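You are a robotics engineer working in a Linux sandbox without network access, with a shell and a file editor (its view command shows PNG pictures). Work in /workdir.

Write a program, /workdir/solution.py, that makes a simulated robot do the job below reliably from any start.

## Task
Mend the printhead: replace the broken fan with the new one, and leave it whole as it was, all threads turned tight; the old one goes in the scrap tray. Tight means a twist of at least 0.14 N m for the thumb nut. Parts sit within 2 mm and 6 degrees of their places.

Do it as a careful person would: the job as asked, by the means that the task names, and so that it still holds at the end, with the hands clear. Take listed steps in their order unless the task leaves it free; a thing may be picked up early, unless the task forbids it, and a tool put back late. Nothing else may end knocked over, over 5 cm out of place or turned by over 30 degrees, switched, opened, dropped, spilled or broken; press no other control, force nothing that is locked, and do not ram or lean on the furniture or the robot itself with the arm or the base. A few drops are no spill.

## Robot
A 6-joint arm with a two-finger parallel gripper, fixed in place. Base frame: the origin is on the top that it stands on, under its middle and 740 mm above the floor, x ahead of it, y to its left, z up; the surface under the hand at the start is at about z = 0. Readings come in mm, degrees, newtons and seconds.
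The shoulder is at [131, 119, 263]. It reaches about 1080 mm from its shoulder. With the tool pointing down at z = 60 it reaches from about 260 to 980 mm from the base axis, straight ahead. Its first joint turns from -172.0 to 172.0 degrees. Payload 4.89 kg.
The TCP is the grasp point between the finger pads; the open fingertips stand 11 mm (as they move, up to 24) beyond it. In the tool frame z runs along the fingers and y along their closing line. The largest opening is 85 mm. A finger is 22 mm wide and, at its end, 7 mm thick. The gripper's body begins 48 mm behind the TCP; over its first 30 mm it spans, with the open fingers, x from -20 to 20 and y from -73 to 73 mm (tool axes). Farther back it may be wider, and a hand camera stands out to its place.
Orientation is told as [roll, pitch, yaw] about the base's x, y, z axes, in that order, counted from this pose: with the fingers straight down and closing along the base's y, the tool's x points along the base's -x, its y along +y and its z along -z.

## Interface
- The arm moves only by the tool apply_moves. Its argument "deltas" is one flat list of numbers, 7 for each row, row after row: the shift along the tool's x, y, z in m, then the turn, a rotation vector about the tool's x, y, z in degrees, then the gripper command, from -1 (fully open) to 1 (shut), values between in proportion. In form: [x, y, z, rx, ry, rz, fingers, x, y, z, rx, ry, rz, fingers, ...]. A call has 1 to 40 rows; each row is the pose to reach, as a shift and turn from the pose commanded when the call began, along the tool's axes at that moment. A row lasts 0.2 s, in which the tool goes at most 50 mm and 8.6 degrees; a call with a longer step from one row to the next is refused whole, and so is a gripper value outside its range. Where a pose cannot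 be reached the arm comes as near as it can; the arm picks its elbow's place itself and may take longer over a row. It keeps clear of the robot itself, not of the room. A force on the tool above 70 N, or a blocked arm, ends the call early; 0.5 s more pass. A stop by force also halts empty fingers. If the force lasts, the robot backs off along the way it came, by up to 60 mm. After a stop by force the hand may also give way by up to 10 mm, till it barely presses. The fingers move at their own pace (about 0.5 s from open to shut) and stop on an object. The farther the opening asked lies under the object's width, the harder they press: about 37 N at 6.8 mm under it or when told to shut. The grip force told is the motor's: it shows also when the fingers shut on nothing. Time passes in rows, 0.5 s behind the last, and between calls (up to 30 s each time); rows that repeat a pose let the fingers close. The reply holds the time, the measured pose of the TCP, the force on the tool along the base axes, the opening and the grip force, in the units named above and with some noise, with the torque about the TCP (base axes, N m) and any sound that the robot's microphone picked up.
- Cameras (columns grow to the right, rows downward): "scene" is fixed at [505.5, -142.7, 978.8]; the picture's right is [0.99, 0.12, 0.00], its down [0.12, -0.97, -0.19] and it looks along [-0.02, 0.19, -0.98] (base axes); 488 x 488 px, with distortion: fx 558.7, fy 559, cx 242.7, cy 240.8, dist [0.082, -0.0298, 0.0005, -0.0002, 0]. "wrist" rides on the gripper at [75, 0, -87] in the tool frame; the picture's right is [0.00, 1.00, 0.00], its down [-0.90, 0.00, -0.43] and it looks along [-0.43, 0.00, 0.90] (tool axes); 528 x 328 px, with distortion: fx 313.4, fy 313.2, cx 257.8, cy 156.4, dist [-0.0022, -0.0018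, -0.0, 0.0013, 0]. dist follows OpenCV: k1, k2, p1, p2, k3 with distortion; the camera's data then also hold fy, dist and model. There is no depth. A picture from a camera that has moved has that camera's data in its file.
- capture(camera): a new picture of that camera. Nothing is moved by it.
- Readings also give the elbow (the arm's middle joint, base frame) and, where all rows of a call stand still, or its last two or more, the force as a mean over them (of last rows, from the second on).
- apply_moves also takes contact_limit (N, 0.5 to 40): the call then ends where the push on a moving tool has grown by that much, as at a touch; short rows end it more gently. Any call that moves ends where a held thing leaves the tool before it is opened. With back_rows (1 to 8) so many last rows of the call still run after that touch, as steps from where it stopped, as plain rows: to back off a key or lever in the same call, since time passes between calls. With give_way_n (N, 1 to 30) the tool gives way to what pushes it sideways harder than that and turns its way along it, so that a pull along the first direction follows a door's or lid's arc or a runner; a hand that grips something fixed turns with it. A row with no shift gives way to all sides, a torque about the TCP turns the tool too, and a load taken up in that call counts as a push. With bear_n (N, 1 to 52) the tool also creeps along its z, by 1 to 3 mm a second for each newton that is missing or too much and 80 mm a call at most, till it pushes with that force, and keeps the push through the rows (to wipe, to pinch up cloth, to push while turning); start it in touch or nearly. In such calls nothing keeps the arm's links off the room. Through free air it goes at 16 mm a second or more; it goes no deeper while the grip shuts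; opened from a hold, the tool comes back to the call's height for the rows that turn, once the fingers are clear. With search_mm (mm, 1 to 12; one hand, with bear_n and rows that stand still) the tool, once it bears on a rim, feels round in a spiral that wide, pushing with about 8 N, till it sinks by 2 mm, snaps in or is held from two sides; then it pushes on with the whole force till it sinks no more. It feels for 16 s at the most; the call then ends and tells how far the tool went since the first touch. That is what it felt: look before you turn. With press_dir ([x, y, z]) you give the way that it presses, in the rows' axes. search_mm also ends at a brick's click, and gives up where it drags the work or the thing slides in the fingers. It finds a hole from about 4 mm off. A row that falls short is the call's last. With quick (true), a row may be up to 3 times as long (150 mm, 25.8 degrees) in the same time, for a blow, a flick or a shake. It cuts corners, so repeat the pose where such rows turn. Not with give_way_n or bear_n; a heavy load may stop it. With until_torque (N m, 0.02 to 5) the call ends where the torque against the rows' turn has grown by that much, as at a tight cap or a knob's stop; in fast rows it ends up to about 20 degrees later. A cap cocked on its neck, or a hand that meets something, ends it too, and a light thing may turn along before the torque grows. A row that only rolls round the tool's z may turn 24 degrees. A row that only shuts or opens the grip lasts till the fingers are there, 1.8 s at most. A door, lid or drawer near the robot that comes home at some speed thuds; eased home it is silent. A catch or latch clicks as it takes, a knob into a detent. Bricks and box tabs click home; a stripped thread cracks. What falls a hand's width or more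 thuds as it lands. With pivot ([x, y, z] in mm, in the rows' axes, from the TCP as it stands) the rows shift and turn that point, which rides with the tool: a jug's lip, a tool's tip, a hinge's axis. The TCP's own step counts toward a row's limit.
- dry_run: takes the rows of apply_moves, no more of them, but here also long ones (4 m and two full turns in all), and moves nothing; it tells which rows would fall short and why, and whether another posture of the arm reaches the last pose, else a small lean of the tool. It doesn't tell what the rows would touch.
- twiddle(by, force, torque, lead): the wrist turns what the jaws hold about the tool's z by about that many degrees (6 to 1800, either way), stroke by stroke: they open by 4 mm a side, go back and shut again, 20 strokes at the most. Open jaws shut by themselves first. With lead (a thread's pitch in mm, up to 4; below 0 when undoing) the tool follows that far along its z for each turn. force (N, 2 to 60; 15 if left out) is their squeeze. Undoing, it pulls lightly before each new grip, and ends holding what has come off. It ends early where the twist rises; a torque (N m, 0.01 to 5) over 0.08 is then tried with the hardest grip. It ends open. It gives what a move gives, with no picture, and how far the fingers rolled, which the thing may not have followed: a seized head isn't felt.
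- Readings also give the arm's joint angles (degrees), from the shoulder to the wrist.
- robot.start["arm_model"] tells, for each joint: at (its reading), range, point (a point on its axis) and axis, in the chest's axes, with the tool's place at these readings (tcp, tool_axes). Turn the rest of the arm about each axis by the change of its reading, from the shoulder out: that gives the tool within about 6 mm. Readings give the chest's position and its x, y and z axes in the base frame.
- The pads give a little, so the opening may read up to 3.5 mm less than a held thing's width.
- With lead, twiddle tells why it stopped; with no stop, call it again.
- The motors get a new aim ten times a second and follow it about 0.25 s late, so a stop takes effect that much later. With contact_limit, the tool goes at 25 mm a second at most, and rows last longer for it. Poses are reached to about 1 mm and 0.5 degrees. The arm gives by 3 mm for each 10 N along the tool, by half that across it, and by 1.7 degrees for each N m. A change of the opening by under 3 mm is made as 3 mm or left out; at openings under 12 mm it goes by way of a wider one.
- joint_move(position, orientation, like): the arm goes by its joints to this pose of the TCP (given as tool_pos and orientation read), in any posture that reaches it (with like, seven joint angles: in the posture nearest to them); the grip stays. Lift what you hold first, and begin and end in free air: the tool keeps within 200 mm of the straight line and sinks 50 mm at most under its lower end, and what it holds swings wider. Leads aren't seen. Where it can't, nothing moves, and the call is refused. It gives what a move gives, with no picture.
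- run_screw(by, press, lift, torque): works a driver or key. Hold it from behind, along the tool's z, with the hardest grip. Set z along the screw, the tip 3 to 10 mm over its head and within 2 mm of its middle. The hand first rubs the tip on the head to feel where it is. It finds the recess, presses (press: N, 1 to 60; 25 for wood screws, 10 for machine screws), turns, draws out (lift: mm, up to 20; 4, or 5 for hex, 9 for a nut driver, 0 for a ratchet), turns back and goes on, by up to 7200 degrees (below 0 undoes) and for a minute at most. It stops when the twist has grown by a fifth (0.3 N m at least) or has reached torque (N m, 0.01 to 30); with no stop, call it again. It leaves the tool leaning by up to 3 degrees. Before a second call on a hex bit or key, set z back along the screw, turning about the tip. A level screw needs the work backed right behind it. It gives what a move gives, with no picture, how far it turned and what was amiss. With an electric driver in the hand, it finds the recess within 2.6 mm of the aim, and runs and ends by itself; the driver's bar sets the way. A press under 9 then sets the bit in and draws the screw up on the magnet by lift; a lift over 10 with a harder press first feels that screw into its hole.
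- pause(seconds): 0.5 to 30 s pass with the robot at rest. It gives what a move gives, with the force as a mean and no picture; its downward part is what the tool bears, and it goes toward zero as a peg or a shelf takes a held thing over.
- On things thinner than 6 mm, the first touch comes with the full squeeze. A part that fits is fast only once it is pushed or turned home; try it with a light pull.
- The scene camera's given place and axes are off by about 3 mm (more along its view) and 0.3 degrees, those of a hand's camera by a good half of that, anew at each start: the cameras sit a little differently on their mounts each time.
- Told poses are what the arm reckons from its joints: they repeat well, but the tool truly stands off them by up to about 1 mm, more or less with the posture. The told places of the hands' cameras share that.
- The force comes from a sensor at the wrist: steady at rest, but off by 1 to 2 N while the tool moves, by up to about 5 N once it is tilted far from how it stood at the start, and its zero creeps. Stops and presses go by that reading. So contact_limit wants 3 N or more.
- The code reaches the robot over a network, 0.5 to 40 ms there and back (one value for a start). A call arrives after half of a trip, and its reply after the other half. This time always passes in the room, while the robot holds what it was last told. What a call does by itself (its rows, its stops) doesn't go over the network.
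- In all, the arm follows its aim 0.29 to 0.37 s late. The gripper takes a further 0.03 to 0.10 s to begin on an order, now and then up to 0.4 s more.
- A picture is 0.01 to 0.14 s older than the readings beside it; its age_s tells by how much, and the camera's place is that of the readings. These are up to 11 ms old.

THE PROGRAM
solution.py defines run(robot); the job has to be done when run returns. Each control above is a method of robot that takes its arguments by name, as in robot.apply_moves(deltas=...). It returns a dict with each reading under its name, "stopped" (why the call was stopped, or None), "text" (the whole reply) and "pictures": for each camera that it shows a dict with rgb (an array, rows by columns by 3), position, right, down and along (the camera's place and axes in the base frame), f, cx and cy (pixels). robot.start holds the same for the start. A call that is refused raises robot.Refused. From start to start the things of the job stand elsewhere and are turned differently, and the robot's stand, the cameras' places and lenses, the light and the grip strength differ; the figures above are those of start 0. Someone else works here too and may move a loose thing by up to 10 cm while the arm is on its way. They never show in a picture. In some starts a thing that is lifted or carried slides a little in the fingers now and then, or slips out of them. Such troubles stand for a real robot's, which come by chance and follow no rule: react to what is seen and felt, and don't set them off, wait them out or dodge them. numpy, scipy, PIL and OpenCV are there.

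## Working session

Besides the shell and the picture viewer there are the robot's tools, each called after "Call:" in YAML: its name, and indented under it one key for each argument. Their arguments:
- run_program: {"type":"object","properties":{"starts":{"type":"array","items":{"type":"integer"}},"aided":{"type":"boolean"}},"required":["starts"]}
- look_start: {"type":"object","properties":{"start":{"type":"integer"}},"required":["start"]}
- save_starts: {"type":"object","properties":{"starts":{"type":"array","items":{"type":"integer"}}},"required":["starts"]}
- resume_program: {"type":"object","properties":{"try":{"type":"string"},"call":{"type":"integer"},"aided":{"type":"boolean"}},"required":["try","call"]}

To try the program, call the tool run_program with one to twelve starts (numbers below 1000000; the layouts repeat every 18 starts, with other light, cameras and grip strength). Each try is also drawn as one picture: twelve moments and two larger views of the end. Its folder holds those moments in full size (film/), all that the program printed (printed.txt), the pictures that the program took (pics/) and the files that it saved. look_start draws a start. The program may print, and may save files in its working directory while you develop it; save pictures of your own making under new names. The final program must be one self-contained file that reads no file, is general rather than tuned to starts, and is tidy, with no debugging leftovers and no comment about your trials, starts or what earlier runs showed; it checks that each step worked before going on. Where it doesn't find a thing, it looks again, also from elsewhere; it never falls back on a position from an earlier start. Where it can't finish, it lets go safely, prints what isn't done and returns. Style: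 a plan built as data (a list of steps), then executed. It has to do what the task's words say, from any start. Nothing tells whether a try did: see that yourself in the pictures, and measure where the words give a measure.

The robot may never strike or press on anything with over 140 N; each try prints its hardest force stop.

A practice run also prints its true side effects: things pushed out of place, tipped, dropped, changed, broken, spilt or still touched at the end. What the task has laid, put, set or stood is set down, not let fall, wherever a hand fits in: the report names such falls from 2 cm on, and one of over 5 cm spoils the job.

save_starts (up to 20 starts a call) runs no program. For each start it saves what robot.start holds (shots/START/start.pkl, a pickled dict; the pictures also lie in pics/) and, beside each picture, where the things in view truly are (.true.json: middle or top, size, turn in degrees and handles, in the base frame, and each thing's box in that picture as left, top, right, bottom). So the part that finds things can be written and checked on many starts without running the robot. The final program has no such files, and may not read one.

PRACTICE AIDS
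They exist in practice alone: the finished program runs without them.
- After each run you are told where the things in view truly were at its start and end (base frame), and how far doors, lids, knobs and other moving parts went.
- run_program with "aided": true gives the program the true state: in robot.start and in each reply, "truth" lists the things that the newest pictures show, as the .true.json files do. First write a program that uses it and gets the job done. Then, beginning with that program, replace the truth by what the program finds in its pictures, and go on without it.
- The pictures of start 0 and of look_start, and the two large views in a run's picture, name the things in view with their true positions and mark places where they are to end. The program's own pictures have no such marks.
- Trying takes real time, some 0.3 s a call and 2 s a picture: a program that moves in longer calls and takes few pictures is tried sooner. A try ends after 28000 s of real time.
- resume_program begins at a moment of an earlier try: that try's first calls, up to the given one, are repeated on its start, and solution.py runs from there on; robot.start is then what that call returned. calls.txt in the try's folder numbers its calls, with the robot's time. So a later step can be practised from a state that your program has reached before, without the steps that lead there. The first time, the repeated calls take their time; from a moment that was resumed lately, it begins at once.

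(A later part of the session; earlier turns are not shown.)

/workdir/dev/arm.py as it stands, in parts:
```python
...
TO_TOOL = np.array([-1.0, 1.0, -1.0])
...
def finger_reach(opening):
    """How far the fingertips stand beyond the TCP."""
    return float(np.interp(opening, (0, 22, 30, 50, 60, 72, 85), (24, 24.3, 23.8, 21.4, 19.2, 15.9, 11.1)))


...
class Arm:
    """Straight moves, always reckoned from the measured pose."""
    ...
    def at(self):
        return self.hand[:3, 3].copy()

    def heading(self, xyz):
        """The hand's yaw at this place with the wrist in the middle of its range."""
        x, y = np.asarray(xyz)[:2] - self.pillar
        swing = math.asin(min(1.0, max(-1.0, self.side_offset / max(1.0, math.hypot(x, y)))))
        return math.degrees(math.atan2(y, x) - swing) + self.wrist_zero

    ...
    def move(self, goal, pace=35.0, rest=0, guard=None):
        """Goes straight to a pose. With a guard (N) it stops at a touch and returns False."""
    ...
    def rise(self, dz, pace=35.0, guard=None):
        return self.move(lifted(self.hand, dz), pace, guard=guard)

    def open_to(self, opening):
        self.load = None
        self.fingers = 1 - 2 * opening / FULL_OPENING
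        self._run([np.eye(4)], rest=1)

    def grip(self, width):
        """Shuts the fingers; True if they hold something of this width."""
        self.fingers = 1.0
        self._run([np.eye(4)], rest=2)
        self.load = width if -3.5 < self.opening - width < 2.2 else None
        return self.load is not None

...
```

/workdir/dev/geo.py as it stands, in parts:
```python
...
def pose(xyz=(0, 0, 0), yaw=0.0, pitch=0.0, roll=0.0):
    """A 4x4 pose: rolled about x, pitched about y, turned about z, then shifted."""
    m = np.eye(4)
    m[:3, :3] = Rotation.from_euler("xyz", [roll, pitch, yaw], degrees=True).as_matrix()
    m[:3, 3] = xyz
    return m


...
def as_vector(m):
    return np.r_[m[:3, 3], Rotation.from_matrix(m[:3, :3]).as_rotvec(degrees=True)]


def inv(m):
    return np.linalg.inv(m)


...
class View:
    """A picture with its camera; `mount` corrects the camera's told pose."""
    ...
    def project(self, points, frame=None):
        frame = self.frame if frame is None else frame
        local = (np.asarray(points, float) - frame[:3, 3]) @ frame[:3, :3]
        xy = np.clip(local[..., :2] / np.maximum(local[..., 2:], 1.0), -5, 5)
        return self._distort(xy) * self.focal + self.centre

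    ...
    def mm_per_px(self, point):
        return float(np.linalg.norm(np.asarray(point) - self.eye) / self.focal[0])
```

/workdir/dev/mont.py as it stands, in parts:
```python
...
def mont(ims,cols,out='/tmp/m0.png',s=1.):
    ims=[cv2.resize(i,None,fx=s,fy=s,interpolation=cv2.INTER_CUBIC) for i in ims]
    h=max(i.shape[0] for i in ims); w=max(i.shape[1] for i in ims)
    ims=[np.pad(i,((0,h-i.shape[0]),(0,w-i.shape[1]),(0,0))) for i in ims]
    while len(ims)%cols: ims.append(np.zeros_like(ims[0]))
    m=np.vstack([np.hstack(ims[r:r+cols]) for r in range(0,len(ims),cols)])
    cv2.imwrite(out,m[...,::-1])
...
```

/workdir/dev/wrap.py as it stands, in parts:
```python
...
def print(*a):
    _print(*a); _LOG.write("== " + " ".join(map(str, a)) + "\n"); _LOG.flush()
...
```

```bash
cd /workdir; grep -nE "#|==|thud|left the" runs/009_start0/trace.txt | cut -c1-260 | sed -n 22,140p; python3 - <<'E'
import pickle
R,S=pickle.load(open('runs/009_start0/rec.pkl','rb'))
for i in (103,119,55): print(R[i][2]['text'][:900]); print()
E
```

```text
168:   # nut on stud (20, 20) [479.18 150.55  97.  ] yaw 0.0 tilt 0.0 merit 0.09 TRUE [([365.0, -79.0, 8.0], -123.0, 180), ([440.0, 110.0, 91.0], 0.0, 0)]
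172:   # lying nut 1 [365.46 -76.01  14.64] yaw 0.0 tilt 0.0 merit 0.80 TRUE [([365.0, -79.0, 8.0], -123.0, 180), ([440.0, 110.0, 91.0], 0.0, 0)]
173:== done: undo the first nut
178:   # nut on stud (-20, -20) [439.17 110.43  99.52] yaw 0.0 tilt 0.1 merit 0.86 TRUE [([365.0, -79.0, 8.0], -123.0, 180), ([440.0, 110.0, 91.0], 0.0, 0)]
186:   # nut on stud (-20, -20) [439.07 110.34 101.01] yaw 0.0 tilt 0.1 merit 0.86 TRUE [([365.0, -79.0, 8.0], -123.0, 180), ([440.0, 110.0, 93.0], -130.0, 0)]
195:   # nut on stud (-20, -20) [438.99 110.22 103.07] yaw 0.0 tilt 0.1 merit 0.84 TRUE [([365.0, -79.0, 8.0], -123.0, 180), ([440.0, 110.0, 96.0], 96.0, 0)]
202:177 apply [19] t602.3 [506.8, 21.3, 149.0] [0.0, 0.0, 76.1] F[0.5, -0.2, -0.2] Tz-0.01 w0.0 f29.8 j7 -90.8 {'heard': 'thud'} stopped in row 10: the held thing left the tool; the commanded pose is now 
203:== undo the second nut: the part slipped out of the fingers
208:   # nut on stud (-20, -20) [439.14 110.51  95.18] yaw 0.0 tilt 0.0 merit 0.06 TRUE [([365.0, -79.0, 8.0], -123.0, 180), ([492.0, 47.0, 9.0], 61.0, 42)]
212:   # lying nut 2 [491.05  48.82  14.76] yaw -0.0 tilt 0.0 merit 0.50 TRUE [([365.0, -79.0, 8.0], -123.0, 180), ([492.0, 47.0, 9.0], 61.0, 42)]
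213:   # lying nut 2 [367.44 -73.55  14.66] yaw 0.0 tilt 0.0 merit 0.68 TRUE [([365.0, -79.0, 8.0], -123.0, 180), ([492.0, 47.0, 9.0], 61.0, 42)]
216:   # lying nut 2 [489.47  53.1   20.75] yaw -0.0 tilt 0.0 merit 0.53 TRUE [([365.0, -79.0, 8.0], -123.0, 180), ([492.0, 47.0, 9.0], 61.0, 42)]
221:   # lying nut 2 [488.4   51.73  14.75] yaw -0.0 tilt 0.0 merit 0.58 TRUE [([365.0, -79.0, 8.0], -123.0, 180), ([492.0, 47.0, 9.0], 61.0, 42)]
227:   # held nut 2 [487.86  51.65  16.7 ] yaw 0.6 tilt 26.0 merit 0.77 [ -0.51  -0.77 -12.5  -11.03 -24.89  59.79] TRUE [([365.0, -79.0, 8.0], -123.0, 180), ([492.0, 46.0, 9.0], 61.0, 42)]
237:   # lying nut 2 [574.01 -70.09  14.72] yaw -0.0 tilt 0.0 merit 0.50 TRUE [([365.0, -79.0, 8.0], -123.0, 180), ([580.0, -70.0, 9.0], 120.0, 43)]
238:== done: undo the second nut
243:   # seated guard [458.73 130.29  84.45] yaw -0.2 tilt 0.1 merit 0.88 TRUE [([460.0, 130.0, 80.0], 0.0, 0)]
249:   # seated guard [458.61 130.17  84.48] yaw -0.2 tilt 0.1 merit 0.94 TRUE [([460.0, 130.0, 80.0], 0.0, 0)]
255:   # held guard [458.77 130.2   84.36] yaw 0.1 tilt 0.5 merit 0.80 [ -0.23  -0.15 -14.74   0.58   0.3    0.16] TRUE [([460.0, 130.0, 80.0], 0.0, 0)]
265:   # lying guard [494.82 -81.85   9.31] yaw -0.0 tilt 0.3 merit 1.00 TRUE [([496.0, -82.0, 5.0], 0.0, 0)]
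266:== done: take the guard off
271:   # seated duct [459.05 130.15  74.81] yaw -0.1 tilt 0.3 merit 0.94 TRUE [([469.0, 130.0, 68.0], 0.0, 0)]
277:   # seated duct [459.04 130.13  74.91] yaw -0.1 tilt 0.2 merit 0.94 TRUE [([469.0, 130.0, 68.0], 0.0, 0)]
282:   # held duct [459.4  130.37  74.84] yaw -0.1 tilt 0.3 merit 0.78 [ 0.45 -0.15 -9.66  0.19  0.21  0.04] TRUE [([470.0, 130.0, 68.0], 0.0, 0)]
292:   # lying duct [362.5  -77.79  14.06] yaw 0.1 tilt 0.3 merit 1.00 TRUE [([373.0, -78.0, 7.0], 0.0, 0)]
293:== done: take the duct off
298:   # lying tray [642.36  31.13  29.72] yaw 138.5 tilt 0.2 merit 0.95 TRUE [([644.0, 32.0, 15.0], 138.0, 0)]
302:   # seated old fan [458.92 130.73  61.68] yaw -0.0 tilt 0.1 merit 0.87 TRUE [([460.0, 130.0, 54.0], 0.0, 0)]
308:   # seated old fan [458.86 130.75  61.51] yaw -0.0 tilt 0.4 merit 0.86 TRUE [([460.0, 130.0, 54.0], 0.0, 0)]
313:   # held old fan [459.4  130.51  61.41] yaw -0.1 tilt 0.2 merit 0.66 [ 0.69 -0.09 -8.99  0.18  0.14  0.12] TRUE [([460.0, 130.0, 54.0], 0.0, 0)]
319:   # tray again [646.03  28.8   29.49] yaw 138.5 tilt 0.1 merit 0.54
326:   # lying tray [642.75  31.83  29.48] yaw 138.4 tilt 0.3 merit 1.00 TRUE [([644.0, 32.0, 15.0], 138.0, 0)]
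327:   # lying old fan [642.18  30.41  19.51] yaw 48.7 tilt 0.2 merit 0.89 TRUE [([644.0, 30.0, 12.0], -41.0, 0)]
328:== done: put the broken fan in the scrap tray
331:   # lying new fan [580.79 179.11  15.1 ] yaw 72.7 tilt 0.2 merit 0.90 TRUE [([582.0, 179.0, 8.0], -107.0, 0)]
336:   # lying new fan [581.27 178.38  15.27] yaw 72.8 tilt 0.4 merit 0.95 TRUE [([582.0, 179.0, 8.0], -107.0, 0)]
341:   # held new fan [581.2  178.09  15.1 ] yaw 72.8 tilt 0.2 merit 0.69 [-0.03 -0.15 -9.   -0.21 -0.3  90.18] TRUE [([582.0, 178.0, 8.0], -107.0, 0)]
343:288 apply [4] t744.5 [580.7, 178.0, 133.5] [0.1, 0.3, -17.4] F[0.5, -0.2, -0.6] Tz-0.01 w0.0 f26.1 j7 22.1  stopped in row 4: the held thing left the tool; the commanded pose is now t
344:== fit the new fan: the part slipped out of the fingers
348:   # lying new fan [576.31 178.29  14.77] yaw 71.9 tilt 0.4 merit 0.88 TRUE [([578.0, 178.0, 8.0], -108.0, 0)]
353:   # lying new fan [576.83 177.85  15.06] yaw 71.8 tilt 0.2 merit 0.96 TRUE [([578.0, 178.0, 8.0], -108.0, 0)]
359:   # held new fan [577.46 176.94  14.95] yaw 71.9 tilt 0.1 merit 0.72 [ 0.78 -0.38 -8.96  0.59 -0.08 89.79] TRUE [([578.0, 177.0, 8.0], -108.0, 0)]
362:303 apply [4] t760.0 [482.3, 140.8, 149.5] [-0.2, -0.6, -3.7] F[0.6, -0.2, -0.6] Tz-0.01 w0.0 f29.4 j7 4.7 {'heard': 'thud'} stopped in row 4: the held thing left the tool; the commanded pose is now t
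363:== fit the new fan: the part slipped out of the fingers
367:   # seated new fan [459.46 130.29  61.61] yaw -0.3 tilt 4.7 merit 0.10 TRUE [([554.0, 170.0, 11.0], -123.0, 175)]
394:== fit the new fan: the new fan is nowhere to be seen
398:   # seated new fan [458.78 130.17  60.5 ] yaw -0.4 tilt 2.9 merit 0.09 TRUE [([554.0, 170.0, 11.0], -123.0, 175)]
425:== fit the new fan: the new fan is nowhere to be seen
429:   # seated new fan [459.25 130.05  60.86] yaw -0.2 tilt 4.1 merit 0.10 TRUE [([554.0, 170.0, 11.0], -123.0, 175)]
456:== fit the new fan: the new fan is nowhere to be seen
460:   # seated new fan [459.64 130.3   60.97] yaw 0.0 tilt 3.6 merit 0.10 TRUE [([554.0, 170.0, 11.0], -123.0, 175)]
487:== fit the new fan: the new fan is nowhere to be seen
491:   # seated new fan [459.41 129.88  61.37] yaw -0.3 tilt 3.8 merit 0.09 TRUE [([554.0, 170.0, 11.0], -123.0, 175)]
518:== fit the new fan: the new fan is nowhere to be seen
519:== Not done: fit the new fan; fit the duct; fit the guard; tighten the first nut; tighten the second nut; inspect the printhead
t: 322.7
tool_pos: [278.5, 170.6, 56.1]
orientation: [0.3, 0.2, 0.0]
ft_force: [0.0, 0.0, 0.2]
wrist_torque: [0.0, 0.0, 0.01]
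grip_width: 22.1
finger_force: 36.6
joint angles: [8.7, 9.0, 0.0, 159.9, 168.8, 89.7, 8.7]
elbow: [124.8, 17.1, 682.7]
out of reach, approached as far as the arm can: row 3 (row 3: the arm would meet the robot's body; short by 4.0 mm and 0.0 degrees)
joints allow a turn about the tool's z of: [0.0, -180.0]
chest position: [0.0, 0.1, 263.0]
chest axes: [[1.0, 0.0, 0.0], [0.0, 1.0, 0.0], [0.0, 0.0, 1.0]]

t: 356.9
tool_pos: [336.7, -27.6, 50.8]
orientation: [-0.2, -0.1, 0.0]
ft_force: [0.1, 0.3, 0.3]
wrist_torque: [-0.04, 0.01, 0.0]
grip_width: 21.6
finger_force: 37.0
joint angles: [-34.4, 11.2, 0.0, 159.9, 171.3, 90.1, -34.4]
elbow: [131.9, -41.0, 680.0]
out of reach, approached as far as the arm can: row 6 (row 6: the arm would meet the robot's body; short by 3.0 mm and 0.0 degrees)
joints allow a turn about the tool's z of: [0.0, -140.0]
chest position: [0.0, 0.1, 263.0]
chest axes: [[1.0, 0.0, 0.0], [0.0, 1.0, 0.0], [0.0, 0.0, 1.0]]

t: 237.2
tool_pos: [338.5, 100.7, 149.6]
orientation: [0.2, -0.2, 0.4]
ft_force: [0.6, 0.1, 0.1]
wrist_torque: [-0.01, 0.09, 0.0]
grip_width: 0.0
finger_force: 29.6
joint angles: [-7.3, -14.9, 0.0, 151.0, 136.3, 89.8, -7.7]
elbow: [-47.0, 21.2, 673.9]
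joints allow a turn about the tool's z of: [180.0, -160.0]
chest position: [0.0, 0.1, 263.0]
chest axes: [[1.0, 0.0, 0.0], [0.0, 1.0, 0.0], [0.0, 0.0, 1.0]]
heard: thud
stopped in row 20: the held thing left the tool; the commanded pose is now the measured one
```

View /workdir/runs/009_start0/film.png

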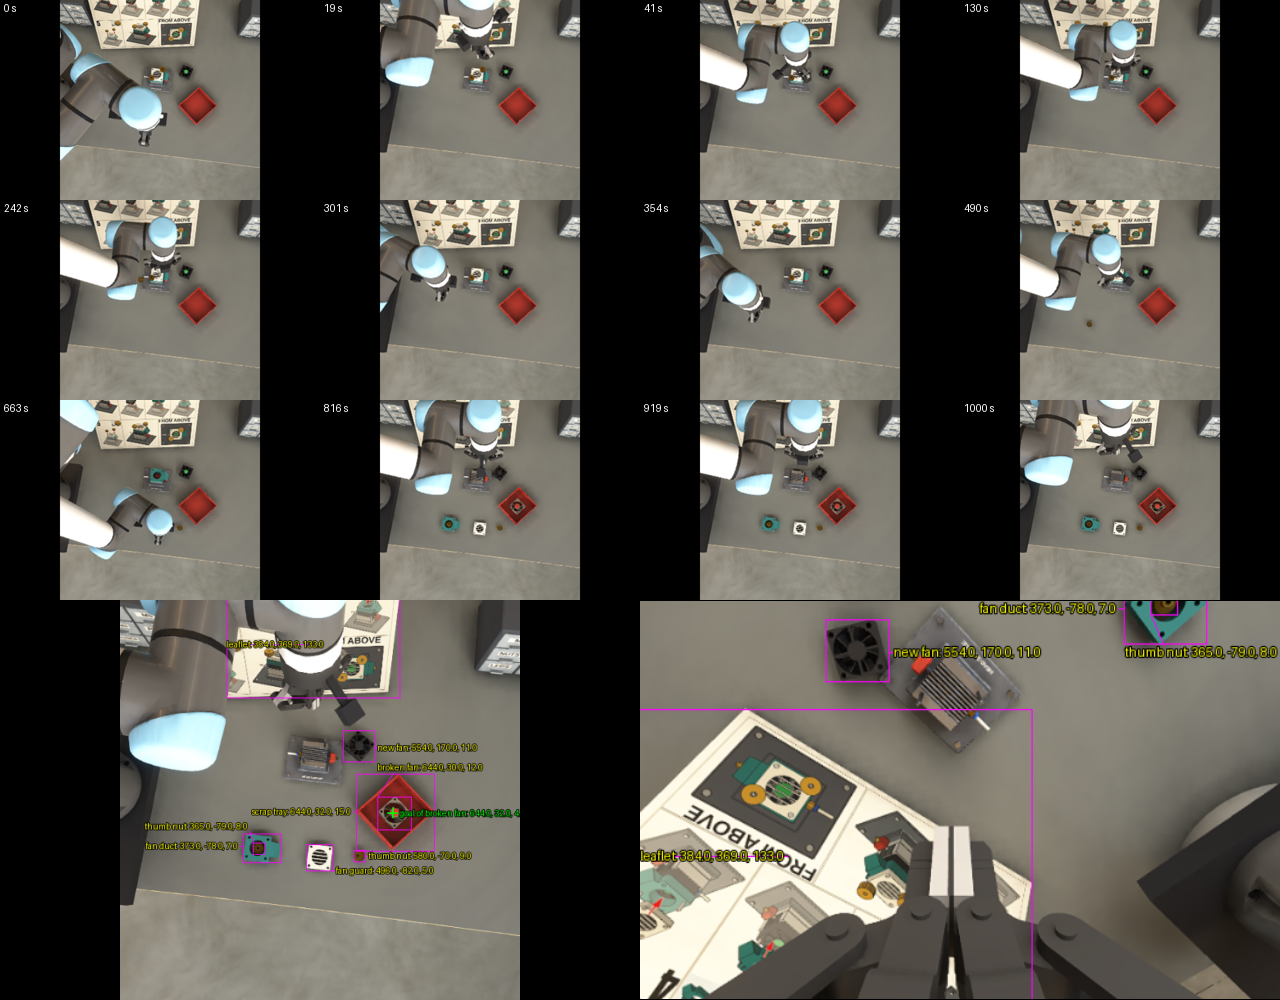

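```bash
cd /workdir; nproc; free -g | head -2; cat dev/mont.py dev/base1.py; ls runs/009_start0/pics | grep png | sed -n 15,60p | tr '\n' ' '; grep -c "left the tool" runs/009_start3/trace.txt; grep -nE "capture" runs/009_start0/trace.txt | sed -n 14,30p
```

```text
2
               total        used        free      shared  buff/cache   available
Mem:               3           0           3           0           0           3
import pickle,cv2,numpy as np,sys
def mont(ims,cols,out='/tmp/m0.png',s=1.):
    ims=[cv2.resize(i,None,fx=s,fy=s,interpolation=cv2.INTER_CUBIC) for i in ims]
    h=max(i.shape[0] for i in ims); w=max(i.shape[1] for i in ims)
    ims=[np.pad(i,((0,h-i.shape[0]),(0,w-i.shape[1]),(0,0))) for i in ims]
    while len(ims)%cols: ims.append(np.zeros_like(ims[0]))
    m=np.vstack([np.hstack(ims[r:r+cols]) for r in range(0,len(ims),cols)])
    cv2.imwrite(out,m[...,::-1])
if __name__=='__main__':
    L=pickle.load(open(sys.argv[1]+'/log.pkl','rb'))
    print([t for t,r in L])
    sel=eval(sys.argv[2]) if len(sys.argv)>2 else range(len(L))
    s=float(sys.argv[3]) if len(sys.argv)>3 else 1.
    ims=[]
    for i in sel:
        t,r=L[i]; im=list(r['pictures'].values())[0]['rgb'].copy()
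        cv2.putText(im,f'{i} {t}',(3,14),0,.45,(255,255,0),1); ims.append(im)
    mont(ims,3 if s<=1 else 2,s=s)
import numpy as np, cv2, pickle, math
from scipy.spatial.transform import Rotation as Rot
R0=np.diag([-1.,1.,-1.])
def rot_of(o): return Rot.from_euler('xyz',o,degrees=True).as_matrix()@R0
def Rz(a): return Rot.from_euler('z',a,degrees=True).as_matrix()
def wrap(a,p=360.): return (a+p/2)%p-p/2
def down(yaw,pitch=0.,roll=0.):
    return Rz(yaw)@Rot.from_euler('xy',[roll,pitch],degrees=True).as_matrix()@R0
def tr(r,name=None):
    return [(x['name'],x['centre'],x['yaw'],x['tilt'],x['foot_top_z']) for x in r.get('truth',[]) if (name is None or x['name']==name) and 'centre' in x]
class Arm:
    def __init__(s,robot):
        s.r=robot; s.g=-1.; s.log=[]
        s.take(robot.start if 'tool_pos' in robot.start else robot.pause(seconds=.5))
        if s.last['finger_force']>10: s.g=1.
    def take(s,r):
        s.last=r; s.p=np.array(r['tool_pos'],float); s.R=rot_of(r['orientation']); s.yaw=r['orientation'][2]; return r
    def j1(s,p):
        x,y=p[0]-60,p[1]; return math.degrees(math.atan2(y,x)-math.asin(135/math.hypot(x,y)))
    def show(s,tag):
        l=s.last
        print(tag,'t',l['t'],'pos',l['tool_pos'],'ori',l['orientation'],'F',l['ft_force'],'T',l['wrist_torque'],'w',l['grip_width'],l['finger_force'],'|',(l['stopped'] or '')[:60],{k:v for k,v in l.items() if 'sound' in k or 'heard' in k})
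    def go(s,p=None,yaw=None,g=None,pitch=0.,roll=0.,step=40.,hold=0,**kw):
        p=s.p if p is None else np.array(p,float); yaw=s.yaw if yaw is None else yaw
        if g is not None: s.g=g
        j=s.last['joint angles']; j7=wrap(s.j1(p)-yaw); assert abs(j7)<170,j7
        turn=(s.j1(p)-j7)-(j[0]-j[6]); turn+=wrap(yaw-s.yaw-turn)
        if abs(turn)>170:
            s.go((s.p+p)/2,s.yaw+turn/2); return s.go(p,yaw,None,pitch,roll,step,hold,**kw)
        d=s.R.T@(p-s.p); rv=Rot.from_matrix(s.R.T@down(yaw,pitch,roll)).as_rotvec(degrees=True)
        n=max(1,int(np.ceil(max(np.linalg.norm(d)/step,np.linalg.norm(rv)/8.))))
        rows=[[*(d*k/n/1000),*(rv*k/n),s.g] for k in range(1,n+1)]
        rows+= [rows[-1]]*hold
        s.take(s.r.apply_moves(deltas=[float(x) for r in rows for x in r],**kw))
        if np.linalg.norm(s.p-p)>4 and not s.last['stopped']: print('SHORT',s.last['text'][-300:])
        return s.last
    def rel(s,d=(0,0,0),rz=0,n=1,hold=0,**kw):
        rows=[[*(np.array(d)*k/n/1000),0,0,rz*k/n,s.g] for k in range(1,n+1)]
        rows+= [rows[-1]]*hold
        return s.take(s.r.apply_moves(deltas=[float(x) for r in rows for x in r],**kw))
    def width(s,w): s.g=1-2*w/85.; return s.rel(hold=2)
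    def snap(s,tag,cam='wrist'):
        r=s.r.capture(camera=cam); r['reading']=s.last
        s.log.append((tag,r)); pickle.dump(s.log,open('log.pkl','wb'))
        return r
075_wrist.png 078_wrist.png 082_wrist.png 087_wrist.png 172_wrist.png 176_wrist.png 180_wrist.png 188_wrist.png 197_wrist.png 209_wrist.png 212_wrist.png 214_wrist.png 218_wrist.png 223_wrist.png 233_wrist.png 237_wrist.png 242_wrist.png 247_wrist.png 257_wrist.png 261_wrist.png 266_wrist.png 270_wrist.png 279_wrist.png 284_wrist.png 287_wrist.png 292_wrist.png 296_wrist.png 301_wrist.png 307_wrist.png 309_wrist.png 314_wrist.png 318_wrist.png 323_wrist.png 327_wrist.png 332_wrist.png 338_wrist.png 341_wrist.png 343_wrist.png 346_wrist.png 347_scene.png 349_wrist.png 351_wrist.png 353_wrist.png 355_wrist.png 358_wrist.png 360_wrist.png 0
74:63 capture wrist pic 14
79:67 capture wrist pic 15
84:71 capture wrist pic 16
167:148 capture wrist pic 17
171:151 capture wrist pic 18
177:155 capture wrist pic 19
185:162 capture wrist pic 20
194:170 capture wrist pic 21
207:181 capture wrist pic 22
211:184 capture wrist pic 23
215:186 capture wrist pic 24
220:190 capture wrist pic 25
226:195 capture wrist pic 26
236:204 capture wrist pic 27
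242:208 capture wrist pic 28
248:213 capture wrist pic 29
254:218 capture wrist pic 30
```

```bash
cd /workdir; ls runs/009_start0/pics | head -40 | tr '\n' ' '; python3 - <<'E'
import sys; sys.path.insert(0,'dev')
from mont import *
import glob
fs=sorted(glob.glob('runs/009_start0/pics/*.png'))[2:]
ims=[]
for k in (15,16,25,26):
    im=cv2.imread(fs[k-1])[...,::-1]
    ims.append(im[90:260,170:350].copy())
mont(ims,4,s=2)
E
```

```text
000_scene.json 000_scene.png 000_wrist.json 000_wrist.png 002_scene.json 002_scene.png 006_wrist.json 006_wrist.png 008_wrist.json 008_wrist.png 011_wrist.json 011_wrist.png 013_wrist.json 013_wrist.png 027_wrist.json 027_wrist.png 031_wrist.json 031_wrist.png 034_wrist.json 034_wrist.png 038_wrist.json 038_wrist.png 043_wrist.json 043_wrist.png 049_wrist.json 049_wrist.png 059_wrist.json 059_wrist.png 075_wrist.json 075_wrist.png 078_wrist.json 078_wrist.png 082_wrist.json 082_wrist.png 087_wrist.json 087_wrist.png 172_wrist.json 172_wrist.png 176_wrist.json 176_wrist.png 
```

View /tmp/m0.png

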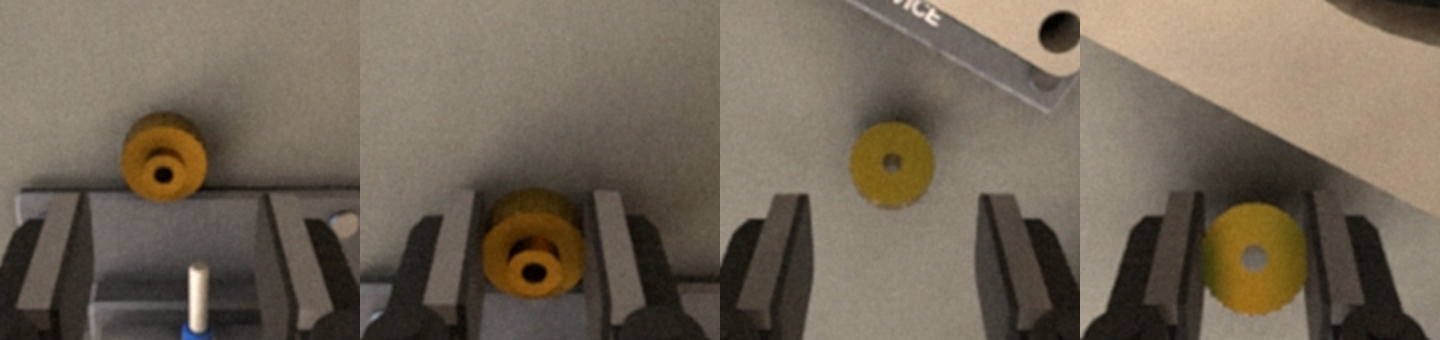

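```bash
cd /workdir; cat > dev/exp.py <<'E'
import sys,re
# build an experiment: geo+arm + given body
parts=[open('/workdir/dev/geo.py').read(), open('/workdir/dev/arm.py').read().split('#--\n',1)[1]]
parts.append('''
import pickle
np.set_printoptions(precision=1, suppress=True, linewidth=200)
LOG=[]
class Spy:
    def __init__(s,r):
        s.r=r; s.Refused=r.Refused; s.start=dict(r.start); s.last=r.start
        if "tool_pos" not in s.start: s.start.update(r.pause(seconds=.5))
        s.start.setdefault("arm_model",{"point":[[60,0,0]]}); s.start.setdefault("chest position",[0,0,263])
    def __getattr__(s,n):
        def c(**k):
            r=getattr(s.r,n)(**k)
            if n!="capture": s.last=r
            if "out of reach" in r["text"] or r.get("heard") or "left the" in (r.get("stopped") or ""): print("   !!",[l for l in r["text"].split("\\n") if "reach" in l or "heard" in l or "left" in l])
            return r
        return c
def snap(robot,tag,cam="wrist"):
    r=robot.capture(camera=cam); r["reading"]={k:v for k,v in robot.last.items() if k!="pictures"}
    LOG.append((tag,r)); pickle.dump(LOG,open("log.pkl","wb")); return r
def tr(r,name):
    return [(x['centre'],x['yaw'],x['tilt']) for x in r.get('truth',[]) if x['name']==name and 'centre' in x]
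''')
parts.append(open(sys.argv[1]).read())
open('/workdir/solution.py','w').write('\n'.join(parts))
E
cat > dev/e1.py <<'E'
def run(robot):
    robot=Spy(robot); arm=Arm(robot); arm.side_offset=135; arm.wrist_zero=0; arm.pillar=np.array([60.,0])
    def go(xyz,yaw,p=0,**k):
        try: return arm.move(pose(xyz,yaw,p),**k)
        except Setback as e: print("SETBACK",e,arm.at,xyz,p)
    def views(tag,c,name):
        arm.open_to(85); arm.rise(120-arm.at[2])
        for w in (-135,-45,45,135):
            go((c[0],c[1],75),arm.heading(c)-w,rest=2); r=snap(robot,tag)
        print(tag,tr(r,name))
        return r
    def quarter(name,c,yaw,width,zgrip,zdown,p0=-40,p1=50):
        # c: xy of the middle; zgrip: height of the grip point; the grip point is 8 mm up from the fingertips
        def hand(z,p,back=0): return pose((c[0],c[1],z),yaw,p)@pose((0,0,finger_reach(width)-8+back))
        arm.open_to(width+14); go((c[0],c[1],130),yaw); 
        try:
            arm.move(hand(zgrip,p0,40),rest=2); snap(robot,name+" pre")
            print("approach",arm.move(hand(zgrip,p0),pace=4,guard=6),arm.at, arm.joints)
            print("grip",arm.grip(width),arm.opening); snap(robot,name+" held")
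            arm.move(hand(50,p0),pace=10); arm.move(hand(50,p1),rest=1)
            print("down",arm.move(hand(zdown-6,p1),pace=2,guard=4),(arm.hand@pose((0,0,8-finger_reach(width))))[:3,3], arm.joints)
            r=snap(robot,name+" down"); print(tr(r,name))
            arm.open_to(width+14); arm.move(arm.hand@pose((0,0,60)),pace=10); r=snap(robot,name+" left"); print(tr(r,name))
        except Setback as e: print("SETBACK",e)
        arm.rise(130-arm.at[2]); go(arm.at,yaw)
    arm.open_to(85); arm.rise(150-arm.at[2])
    for name,xy,width,h in (("broken fan",(550,-70),50,15),("fan guard",(460,-71),50,9),("thumb nut",(382,-70),22,15)):
        go((*xy,140),0,rest=1); r=snap(robot,name)
        c=min((t[0] for t in tr(r,name)),key=lambda c:np.hypot(c[0]-xy[0],c[1]-xy[1])); c=np.array(c[:2])-(1,0)
        views(name+" up",c,name)
        quarter(name,c,-90,width,14.5,width/2)
        r=views(name+" side",c,name)
        c=min((t[0] for t in tr(r,name)),key=lambda q:np.hypot(q[0]-c[0],q[1]-c[1])); c=np.array(c[:2])-(1,0)
        quarter(name,c+(0,0),-90,width,max(width/2,14.5),h/2+4)
        views(name+" over",c,name)
E
python3 dev/exp.py dev/e1.py
```

```text
(no output)
```

Call:
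resume_program:
  try: "005_start0"
  call: 148
  aided: true

```text
start 0: the program ran to its end; ended at 902 s after 200 calls; force stops 0; side effects: none; picture: runs/010_start0/film.png
truly, at the start (base frame, mm): new fan middle [582.0, 179.0, 8.0], turned -107.0 degrees; fan duct middle [470.0, 130.0, 68.0], turned 0.0 degrees; fan guard middle [460.0, 130.0, 79.0], turned 0.0 degrees; thumb nut middle [480.0, 150.0, 91.0], turned 0.0 degrees; thumb nut middle [440.0, 110.0, 91.0], turned 0.0 degrees; broken fan middle [460.0, 130.0, 54.0], turned 0.0 degrees; scrap tray top [644.0, 32.0, 4.0], turned 138.0 degrees; scrap tray middle [644.0, 32.0, 15.0], turned 138.0 degrees
truly, at the end (base frame, mm): new fan middle [582.0, 179.0, 8.0], turned -107.0 degrees; fan duct middle [471.0, 10.0, 7.0], turned 0.0 degrees; fan guard middle [459.0, -59.0, 5.0], turned 0.0 degrees; thumb nut middle [377.0, -58.0, 8.0], turned -9.0 degrees; thumb nut middle [381.0, 0.0, 8.0], turned -3.0 degrees; broken fan middle [531.0, -101.0, 25.0], turned 2.0 degrees; scrap tray top [644.0, 32.0, 4.0], turned 138.0 degrees; scrap tray middle [644.0, 32.0, 15.0], turned 138.0 degrees; leaflet middle [384.0, 369.0, 133.0], turned 9.0 degrees
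broken fan up [([551.0, -69.0, 8.0], 0.0, 0)]
approach True [549.6 -61.   24.3] [-4.6, 41.4, 0.0, 123.8, 168.8, 130.0, 84.3]
grip False 0.0
down True [550.3 -69.4  19.4] [-42.3, 40.0, 0.0, 110.9, 112.1, 55.6, 35.6]
[([525.0, -118.0, 8.0], -1.0, 0)]
[([525.0, -118.0, 8.0], -1.0, 0)]
broken fan side [([525.0, -118.0, 8.0], -1.0, 0)]
approach True [ 524.  -110.6   35. ] [-11.1, 39.8, 0.0, 128.8, 177.3, 129.2, 75.8]
grip True 49.9
down False [ 524.2 -118.4   27. ] [-47.8, 38.9, 0.0, 110.1, 107.7, 59.4, 30.4]
[([523.0, -100.0, 26.0], 0.0, 90)]
[([524.0, -100.0, 25.0], 1.0, 90)]
broken fan over [([524.0, -100.0, 25.0], 1.0, 90)]
fan guard up [([460.0, -71.0, 5.0], 0.0, 0)]
approach True [459.1 -62.9  24.9] [-5.9, 39.0, 0.0, 138.0, 181.8, 129.9, 82.0]
grip True 49.9
down False [459.3 -71.2  36.3] [-50.0, 31.9, 0.0, 123.5, 112.9, 60.4, 28.5]
[([459.0, -60.0, 36.0], 0.0, 90)]
[([460.0, -60.0, 25.0], 0.0, 90)]
fan guard side [([460.0, -60.0, 25.0], 0.0, 90)]
approach True [458.6 -51.5  34.9] [-4.4, 36.6, 0.0, 138.1, 178.4, 129.8, 83.9]
grip True 49.9
down False [459.7 -60.2  36.3] [-49.0, 31.5, 0.0, 124.5, 113.9, 59.9, 29.2]
[([459.0, -59.0, 35.0], 0.0, 179)]
[([459.0, -59.0, 5.0], 0.0, 180)]
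fan guard over [([459.0, -59.0, 5.0], 0.0, 180)]
thumb nut up [([382.0, -70.0, 8.0], 2.0, 0), ([381.0, 0.0, 8.0], -3.0, 0)]
approach True [380.4 -59.8  26.9] [-7.0, 40.0, 0.0, 149.8, 195.6, 129.6, 80.8]
grip True 22.1
down False [381.  -69.7  13.8] [-58.4, 30.9, 0.0, 133.0, 118.2, 66.5, 21.2]
[([380.0, -62.0, 13.0], 2.0, 90), ([381.0, 0.0, 8.0], -3.0, 0)]
[([380.0, -62.0, 11.0], 2.0, 90), ([381.0, 0.0, 8.0], -3.0, 0)]
thumb nut side [([380.0, -62.0, 11.0], 2.0, 90), ([381.0, 0.0, 8.0], -3.0, 0)]
approach True [378.7 -52.3  26.6] [-5.6, 39.4, 0.0, 149.7, 193.5, 129.7, 82.7]
grip True 22.1
down False [379.  -62.2  14. ] [-58.0, 30.3, 0.0, 134.4, 119.6, 66.3, 21.8]
[([378.0, -58.0, 14.0], -8.0, 179), ([381.0, 0.0, 8.0], -3.0, 0)]
[([377.0, -58.0, 8.0], -9.0, 180), ([381.0, 0.0, 8.0], -3.0, 0)]
thumb nut over [([377.0, -58.0, 8.0], -9.0, 180), ([381.0, 0.0, 8.0], -3.0, 0)]
```

```bash
cd /workdir; python3 - <<'E'
import sys; sys.path.insert(0,'dev')
from mont import *
from geo import *
L=pickle.load(open('runs/010_start0/log.pkl','rb'))
print([(i,t) for i,(t,r) in enumerate(L)])
def crop(i,c,half,S=300):
    t,r=L[i]; v=View(r['pictures']['wrist']); uv=v.project(np.array([c],float))[0]; h=half/v.mm_per_px(c)
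    s=S/(2*h); M=np.array([[s,0,S/2-s*uv[0]],[0,s,S/2-s*uv[1]]])
    im=cv2.warpAffine(r['pictures']['wrist']['rgb'],M,(S,S),flags=cv2.INTER_CUBIC)
    im=(255*(im/255.)**0.7).astype(np.uint8)
    cv2.putText(im,f'{i} {t}',(3,14),0,.45,(255,255,0),1); return im
ims=[]
def C(i,name,xy):
    return min((x['centre'] for x in L[i][1]['truth'] if x['name']==name and 'centre' in x),key=lambda c:np.hypot(c[0]-xy[0],c[1]-xy[1]))
for i,(t,r) in enumerate(L):
    if t in('broken fan over','fan guard side','fan guard over','thumb nut side','thumb nut over'):
        n=t.rsplit(' ',1)[0]; ims.append(crop(i,C(i,n,(380,-60)),20 if 'nut' in t else 42))
mont(ims,4)
E
```

```text
[(0, 'broken fan'), (1, 'broken fan up'), (2, 'broken fan up'), (3, 'broken fan up'), (4, 'broken fan up'), (5, 'broken fan pre'), (6, 'broken fan held'), (7, 'broken fan down'), (8, 'broken fan left'), (9, 'broken fan side'), (10, 'broken fan side'), (11, 'broken fan side'), (12, 'broken fan side'), (13, 'broken fan pre'), (14, 'broken fan held'), (15, 'broken fan down'), (16, 'broken fan left'), (17, 'broken fan over'), (18, 'broken fan over'), (19, 'broken fan over'), (20, 'broken fan over'), (21, 'fan guard'), (22, 'fan guard up'), (23, 'fan guard up'), (24, 'fan guard up'), (25, 'fan guard up'), (26, 'fan guard pre'), (27, 'fan guard held'), (28, 'fan guard down'), (29, 'fan guard left'), (30, 'fan guard side'), (31, 'fan guard side'), (32, 'fan guard side'), (33, 'fan guard side'), (34, 'fan guard pre'), (35, 'fan guard held'), (36, 'fan guard down'), (37, 'fan guard left'), (38, 'fan guard over'), (39, 'fan guard over'), (40, 'fan guard over'), (41, 'fan guard over'), (42, 'thumb nut'), (43, 'thumb nut up'), (44, 'thumb nut up'), (45, 'thumb nut up'), (46, 'thumb nut up'), (47, 'thumb nut pre'), (48, 'thumb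 nut held'), (49, 'thumb nut down'), (50, 'thumb nut left'), (51, 'thumb nut side'), (52, 'thumb nut side'), (53, 'thumb nut side'), (54, 'thumb nut side'), (55, 'thumb nut pre'), (56, 'thumb nut held'), (57, 'thumb nut down'), (58, 'thumb nut left'), (59, 'thumb nut over'), (60, 'thumb nut over'), (61, 'thumb nut over'), (62, 'thumb nut over')]
```

View /tmp/m0.png

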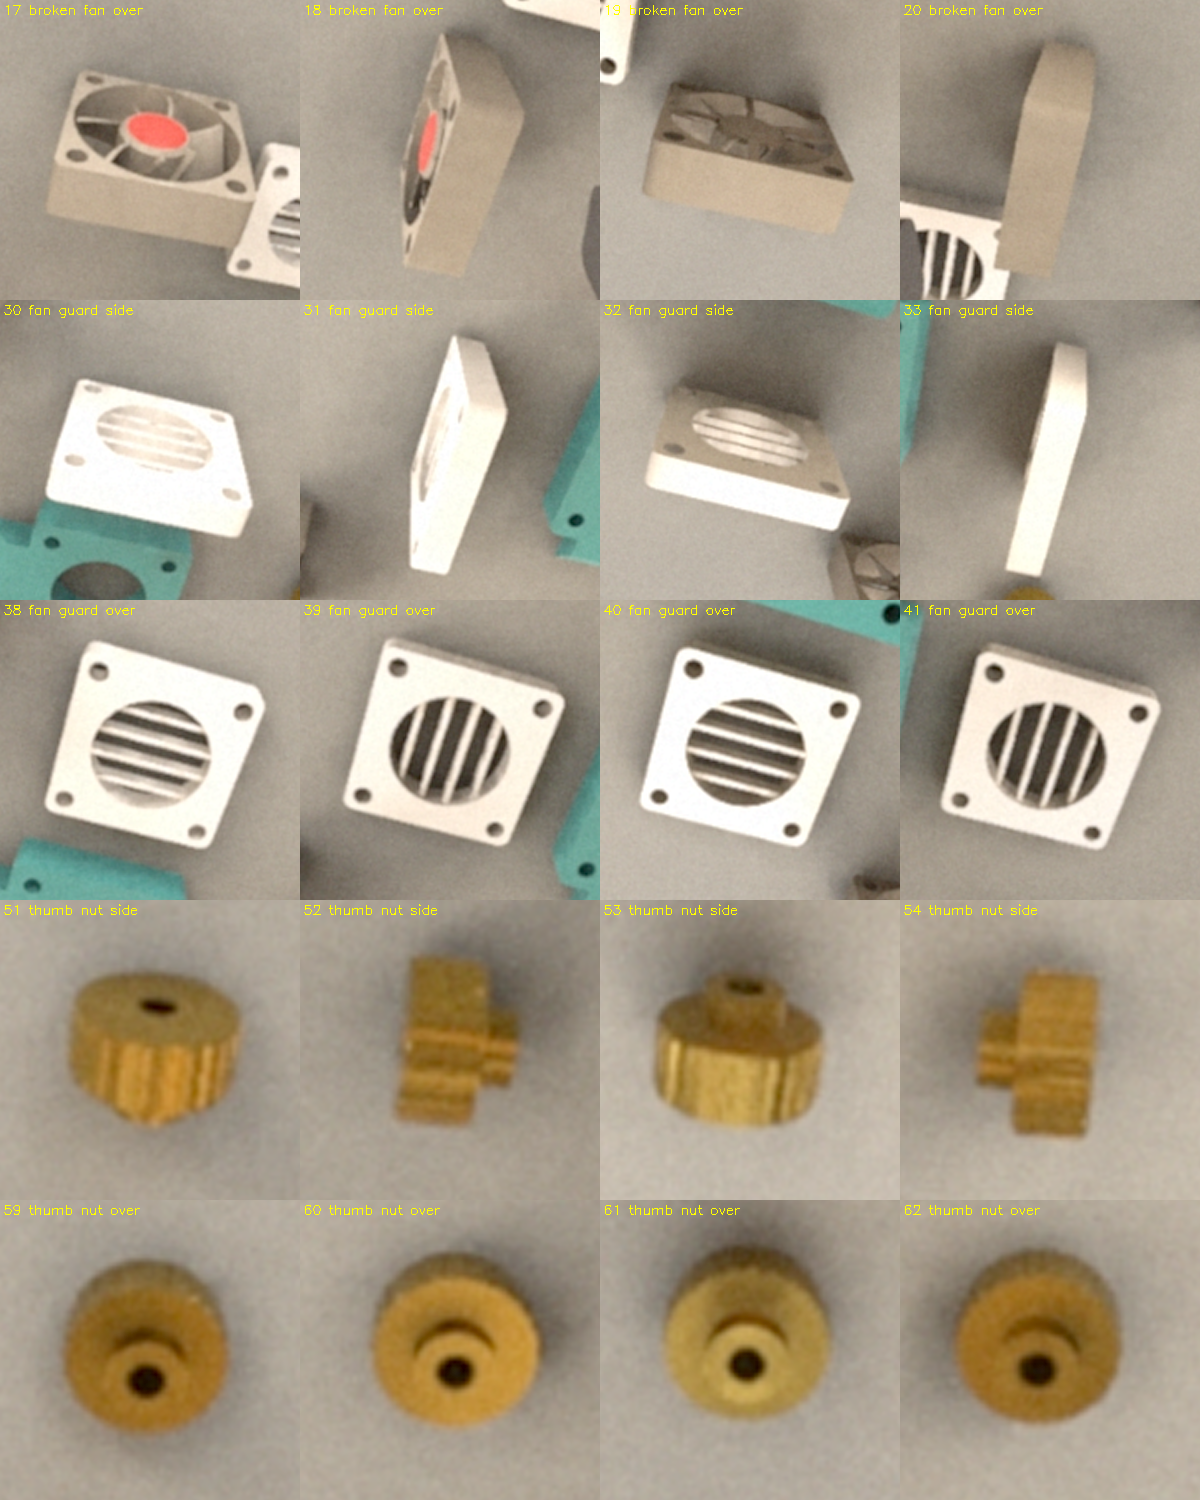

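```bash
cd /workdir; python3 - <<'E'
s=open('dev/e1.py').read()
s=s[:s.index('    for name,xy,width,h')]+'''    name,width,h="fan duct",54,14
    c=np.array([460.,10])
    views(name+" up",c,name)
    quarter(name,c,0,width,14.5,27,50,-40)
    r=views(name+" side",c,name)
    c=np.array(tr(r,name)[0][0][:2])-(1,0)
    quarter(name,c+(4,0),0,width,31,10,50,-40)
    r=views(name+" over",c,name)
    c=np.array(tr(r,name)[0][0][:2])-(1,0)
    for yaw in (-90,0):
        go((*c,130),yaw); go((*c,60),yaw,-35,rest=2); snap(robot,"duct low"); go((*c,130),yaw)
    for yaw in (-90,0,-150):
        go((460,130,160),yaw); go((460,130,120),yaw,-25,rest=2); snap(robot,"head low"); go((460,130,160),yaw)
    for w in (-135,-45,45,135):
        go((460,130,130),arm.heading((460,130))-w,rest=2); snap(robot,"head")
'''
open('dev/e2.py','w').write(s)
E
python3 dev/exp.py dev/e2.py; python3 -c "
import json;d=json.load(open('shots/0/pics/000_scene.true.json'));print(json.dumps(d)[:1800])"
```

```text
{"time_s": 0.0, "things": [{"name": "new fan", "centre": [582.0, 179.0, 8.0], "size": [50.0, 50.0, 15.0], "yaw": -107.0, "tilt": 0, "foot_top_z": [0.0, 15.0], "box": [289, 158, 326, 194]}, {"name": "fan duct", "centre": [470.0, 130.0, 68.0], "size": [73.0, 54.0, 14.0], "yaw": 0.0, "tilt": 0, "foot_top_z": [61.0, 75.0], "box": [219, 167, 264, 202]}, {"name": "fan guard", "centre": [460.0, 130.0, 79.0], "size": [50.0, 50.0, 9.0], "yaw": 0.0, "tilt": 0, "foot_top_z": [75.0, 84.0], "box": [222, 166, 252, 199]}, {"name": "thumb nut", "centre": [480.0, 150.0, 91.0], "size": [22.0, 22.0, 15.0], "yaw": 0.0, "tilt": 0, "foot_top_z": [84.0, 99.0], "box": [244, 163, 257, 177]}, {"name": "thumb nut", "centre": [440.0, 110.0, 91.0], "size": [22.0, 22.0, 15.0], "yaw": 0.0, "tilt": 0, "foot_top_z": [84.0, 99.0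], "box": [216, 183, 231, 197]}, {"name": "broken fan", "centre": [460.0, 130.0, 54.0], "size": [50.0, 50.0, 15.0], "yaw": 0.0, "tilt": 0, "foot_top_z": [46.0, 61.0], "box": [222, 177, 250, 203]}, {"name": "scrap tray", "top": [644.0, 32.0, 4.0], "size": [98.0, 108.0], "yaw": 138.0}, {"name": "scrap tray", "centre": [644.0, 32.0, 15.0], "size": [110.0, 120.0, 30.0], "yaw": 138.0, "tilt": 0, "foot_top_z": [0.0, 30.0], "box": [288, 212, 383, 306]}]}
```

Call:
resume_program:
  try: "005_start0"
  call: 148
  aided: true

```text
start 0: the program ran to its end; ended at 724 s after 86 calls; force stops 0; side effects: none; picture: runs/011_start0/film.png
truly, at the start (base frame, mm): new fan middle [582.0, 179.0, 8.0], turned -107.0 degrees; fan duct middle [470.0, 130.0, 68.0], turned 0.0 degrees; fan guard middle [460.0, 130.0, 79.0], turned 0.0 degrees; thumb nut middle [480.0, 150.0, 91.0], turned 0.0 degrees; thumb nut middle [440.0, 110.0, 91.0], turned 0.0 degrees; broken fan middle [460.0, 130.0, 54.0], turned 0.0 degrees; scrap tray top [644.0, 32.0, 4.0], turned 138.0 degrees; scrap tray middle [644.0, 32.0, 15.0], turned 138.0 degrees
truly, at the end (base frame, mm): new fan middle [582.0, 179.0, 8.0], turned -107.0 degrees; fan duct middle [499.0, -7.0, 7.0], turned 5.0 degrees; fan guard middle [460.0, -71.0, 5.0], turned 0.0 degrees; thumb nut middle [382.0, -70.0, 8.0], turned 2.0 degrees; thumb nut middle [381.0, 0.0, 8.0], turned -3.0 degrees; broken fan middle [551.0, -69.0, 8.0], turned 0.0 degrees; scrap tray top [644.0, 32.0, 4.0], turned 138.0 degrees; scrap tray middle [644.0, 32.0, 15.0], turned 138.0 degrees; leaflet middle [384.0, 369.0, 133.0], turned 9.0 degrees
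fan duct up [([471.0, 10.0, 7.0], 0.0, 0)]
approach False [482.8  10.3  33.4] [-11.9, 42.7, 0.0, 99.6, 93.0, 98.8, -8.0]
grip False 0.0
   !! ['stopped in row 3: the held thing left the tool; the commanded pose is now the measured one']
SETBACK the arm fell short of a pose
fan duct side [([501.0, 3.0, 7.0], 8.0, 0)]
approach True [513.8   3.   38.7] [-11.8, 45.0, 0.0, 93.5, 89.1, 99.2, -7.5]
grip False 0.0
down False [503.9   3.4  26.1] [-28.2, 54.9, 0.0, 152.9, 244.4, 72.0, -22.1]
[([501.0, 3.0, 7.0], 8.0, 0)]
   !! ["out of reach, approached as far as the arm can: row 1 (row 1: the arm would meet the robot's body; short by 5.0 mm and 0.0 degrees)"]
SETBACK the arm fell short of a pose
fan duct over [([499.0, -7.0, 7.0], 5.0, 0)]
```

```bash
cd /workdir; python3 - <<'E'
s=open('dev/e2.py').read()
s=s[:s.index('    name,width,h="fan duct"')]+'''    name,width,h="fan duct",54,14
    def rows(goals): return np.concatenate([np.r_[v[:3]*TO_TOOL/1000,v[3:]*TO_TOOL,-1] for v in [as_vector(inv(arm.hand)@g) for g in goals]]).tolist()
    go((460,10,150),0)
    for goals in ([pose((460,10,30),0,-40)],[pose((460,10,30),-90,-40),pose((460,10,30),-90,50)],[pose((460,10,100),0,0),pose((460,10,30),0,-40),pose((460,10,30),0,50),pose((1300,10,30),0,0),pose((460,10,100),170,0),pose((460,10,100),130,0)]):
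        r=robot.r.dry_run(deltas=rows(goals)); print({k:v for k,v in r.items() if k!="pictures"})
    c=np.array([460.,10])
    arm.open_to(70)
    for k in range(2):
        go((*c,60),0,rest=1); r=snap(robot,"pre"); t=tr(r,name)[0]; print(t); c=np.array(t[0][:2])-pose(yaw=t[1])[:2,0]*9.5-(1,0); yaw=t[1]
    go((*c,60),yaw); go((*c,22.5),yaw,pace=4,guard=6); print(arm.grip(54))
    arm.rise(40); c=np.array([690.,-130]); go((*c,70),-90+0); go((*c,15),-90,pace=2,guard=4); arm.open_to(70); arm.rise(60)
    r=views(name+" up",c,name)
    quarter(name,c,-90,width,14.5,27,50,-40)
    r=views(name+" side",c,name)
    c=np.array(tr(r,name)[0][0][:2])-(1,0)
    quarter(name,c+(0,-4),-90,width,31,10,50,-40)
    r=views(name+" over",c,name)
    c=np.array(tr(r,name)[0][0][:2])-(1,0)
    for yaw in (-90,0):
        go((*c,130),yaw); go((*c,60),yaw,-35,rest=2); snap(robot,"duct low"); go((*c,130),yaw)
    for yaw in (-90,-150):
        go((460,130,160),yaw); go((460,130,120),yaw,-25,rest=2); snap(robot,"head low"); go((460,130,160),yaw)
    for w in (-135,-45,45,135):
        go((460,130,130),arm.heading((460,130))-w,rest=2); snap(robot,"head")
'''
open('dev/e2.py','w').write(s)
E
python3 dev/exp.py dev/e2.py
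```

```text
(no output)
```

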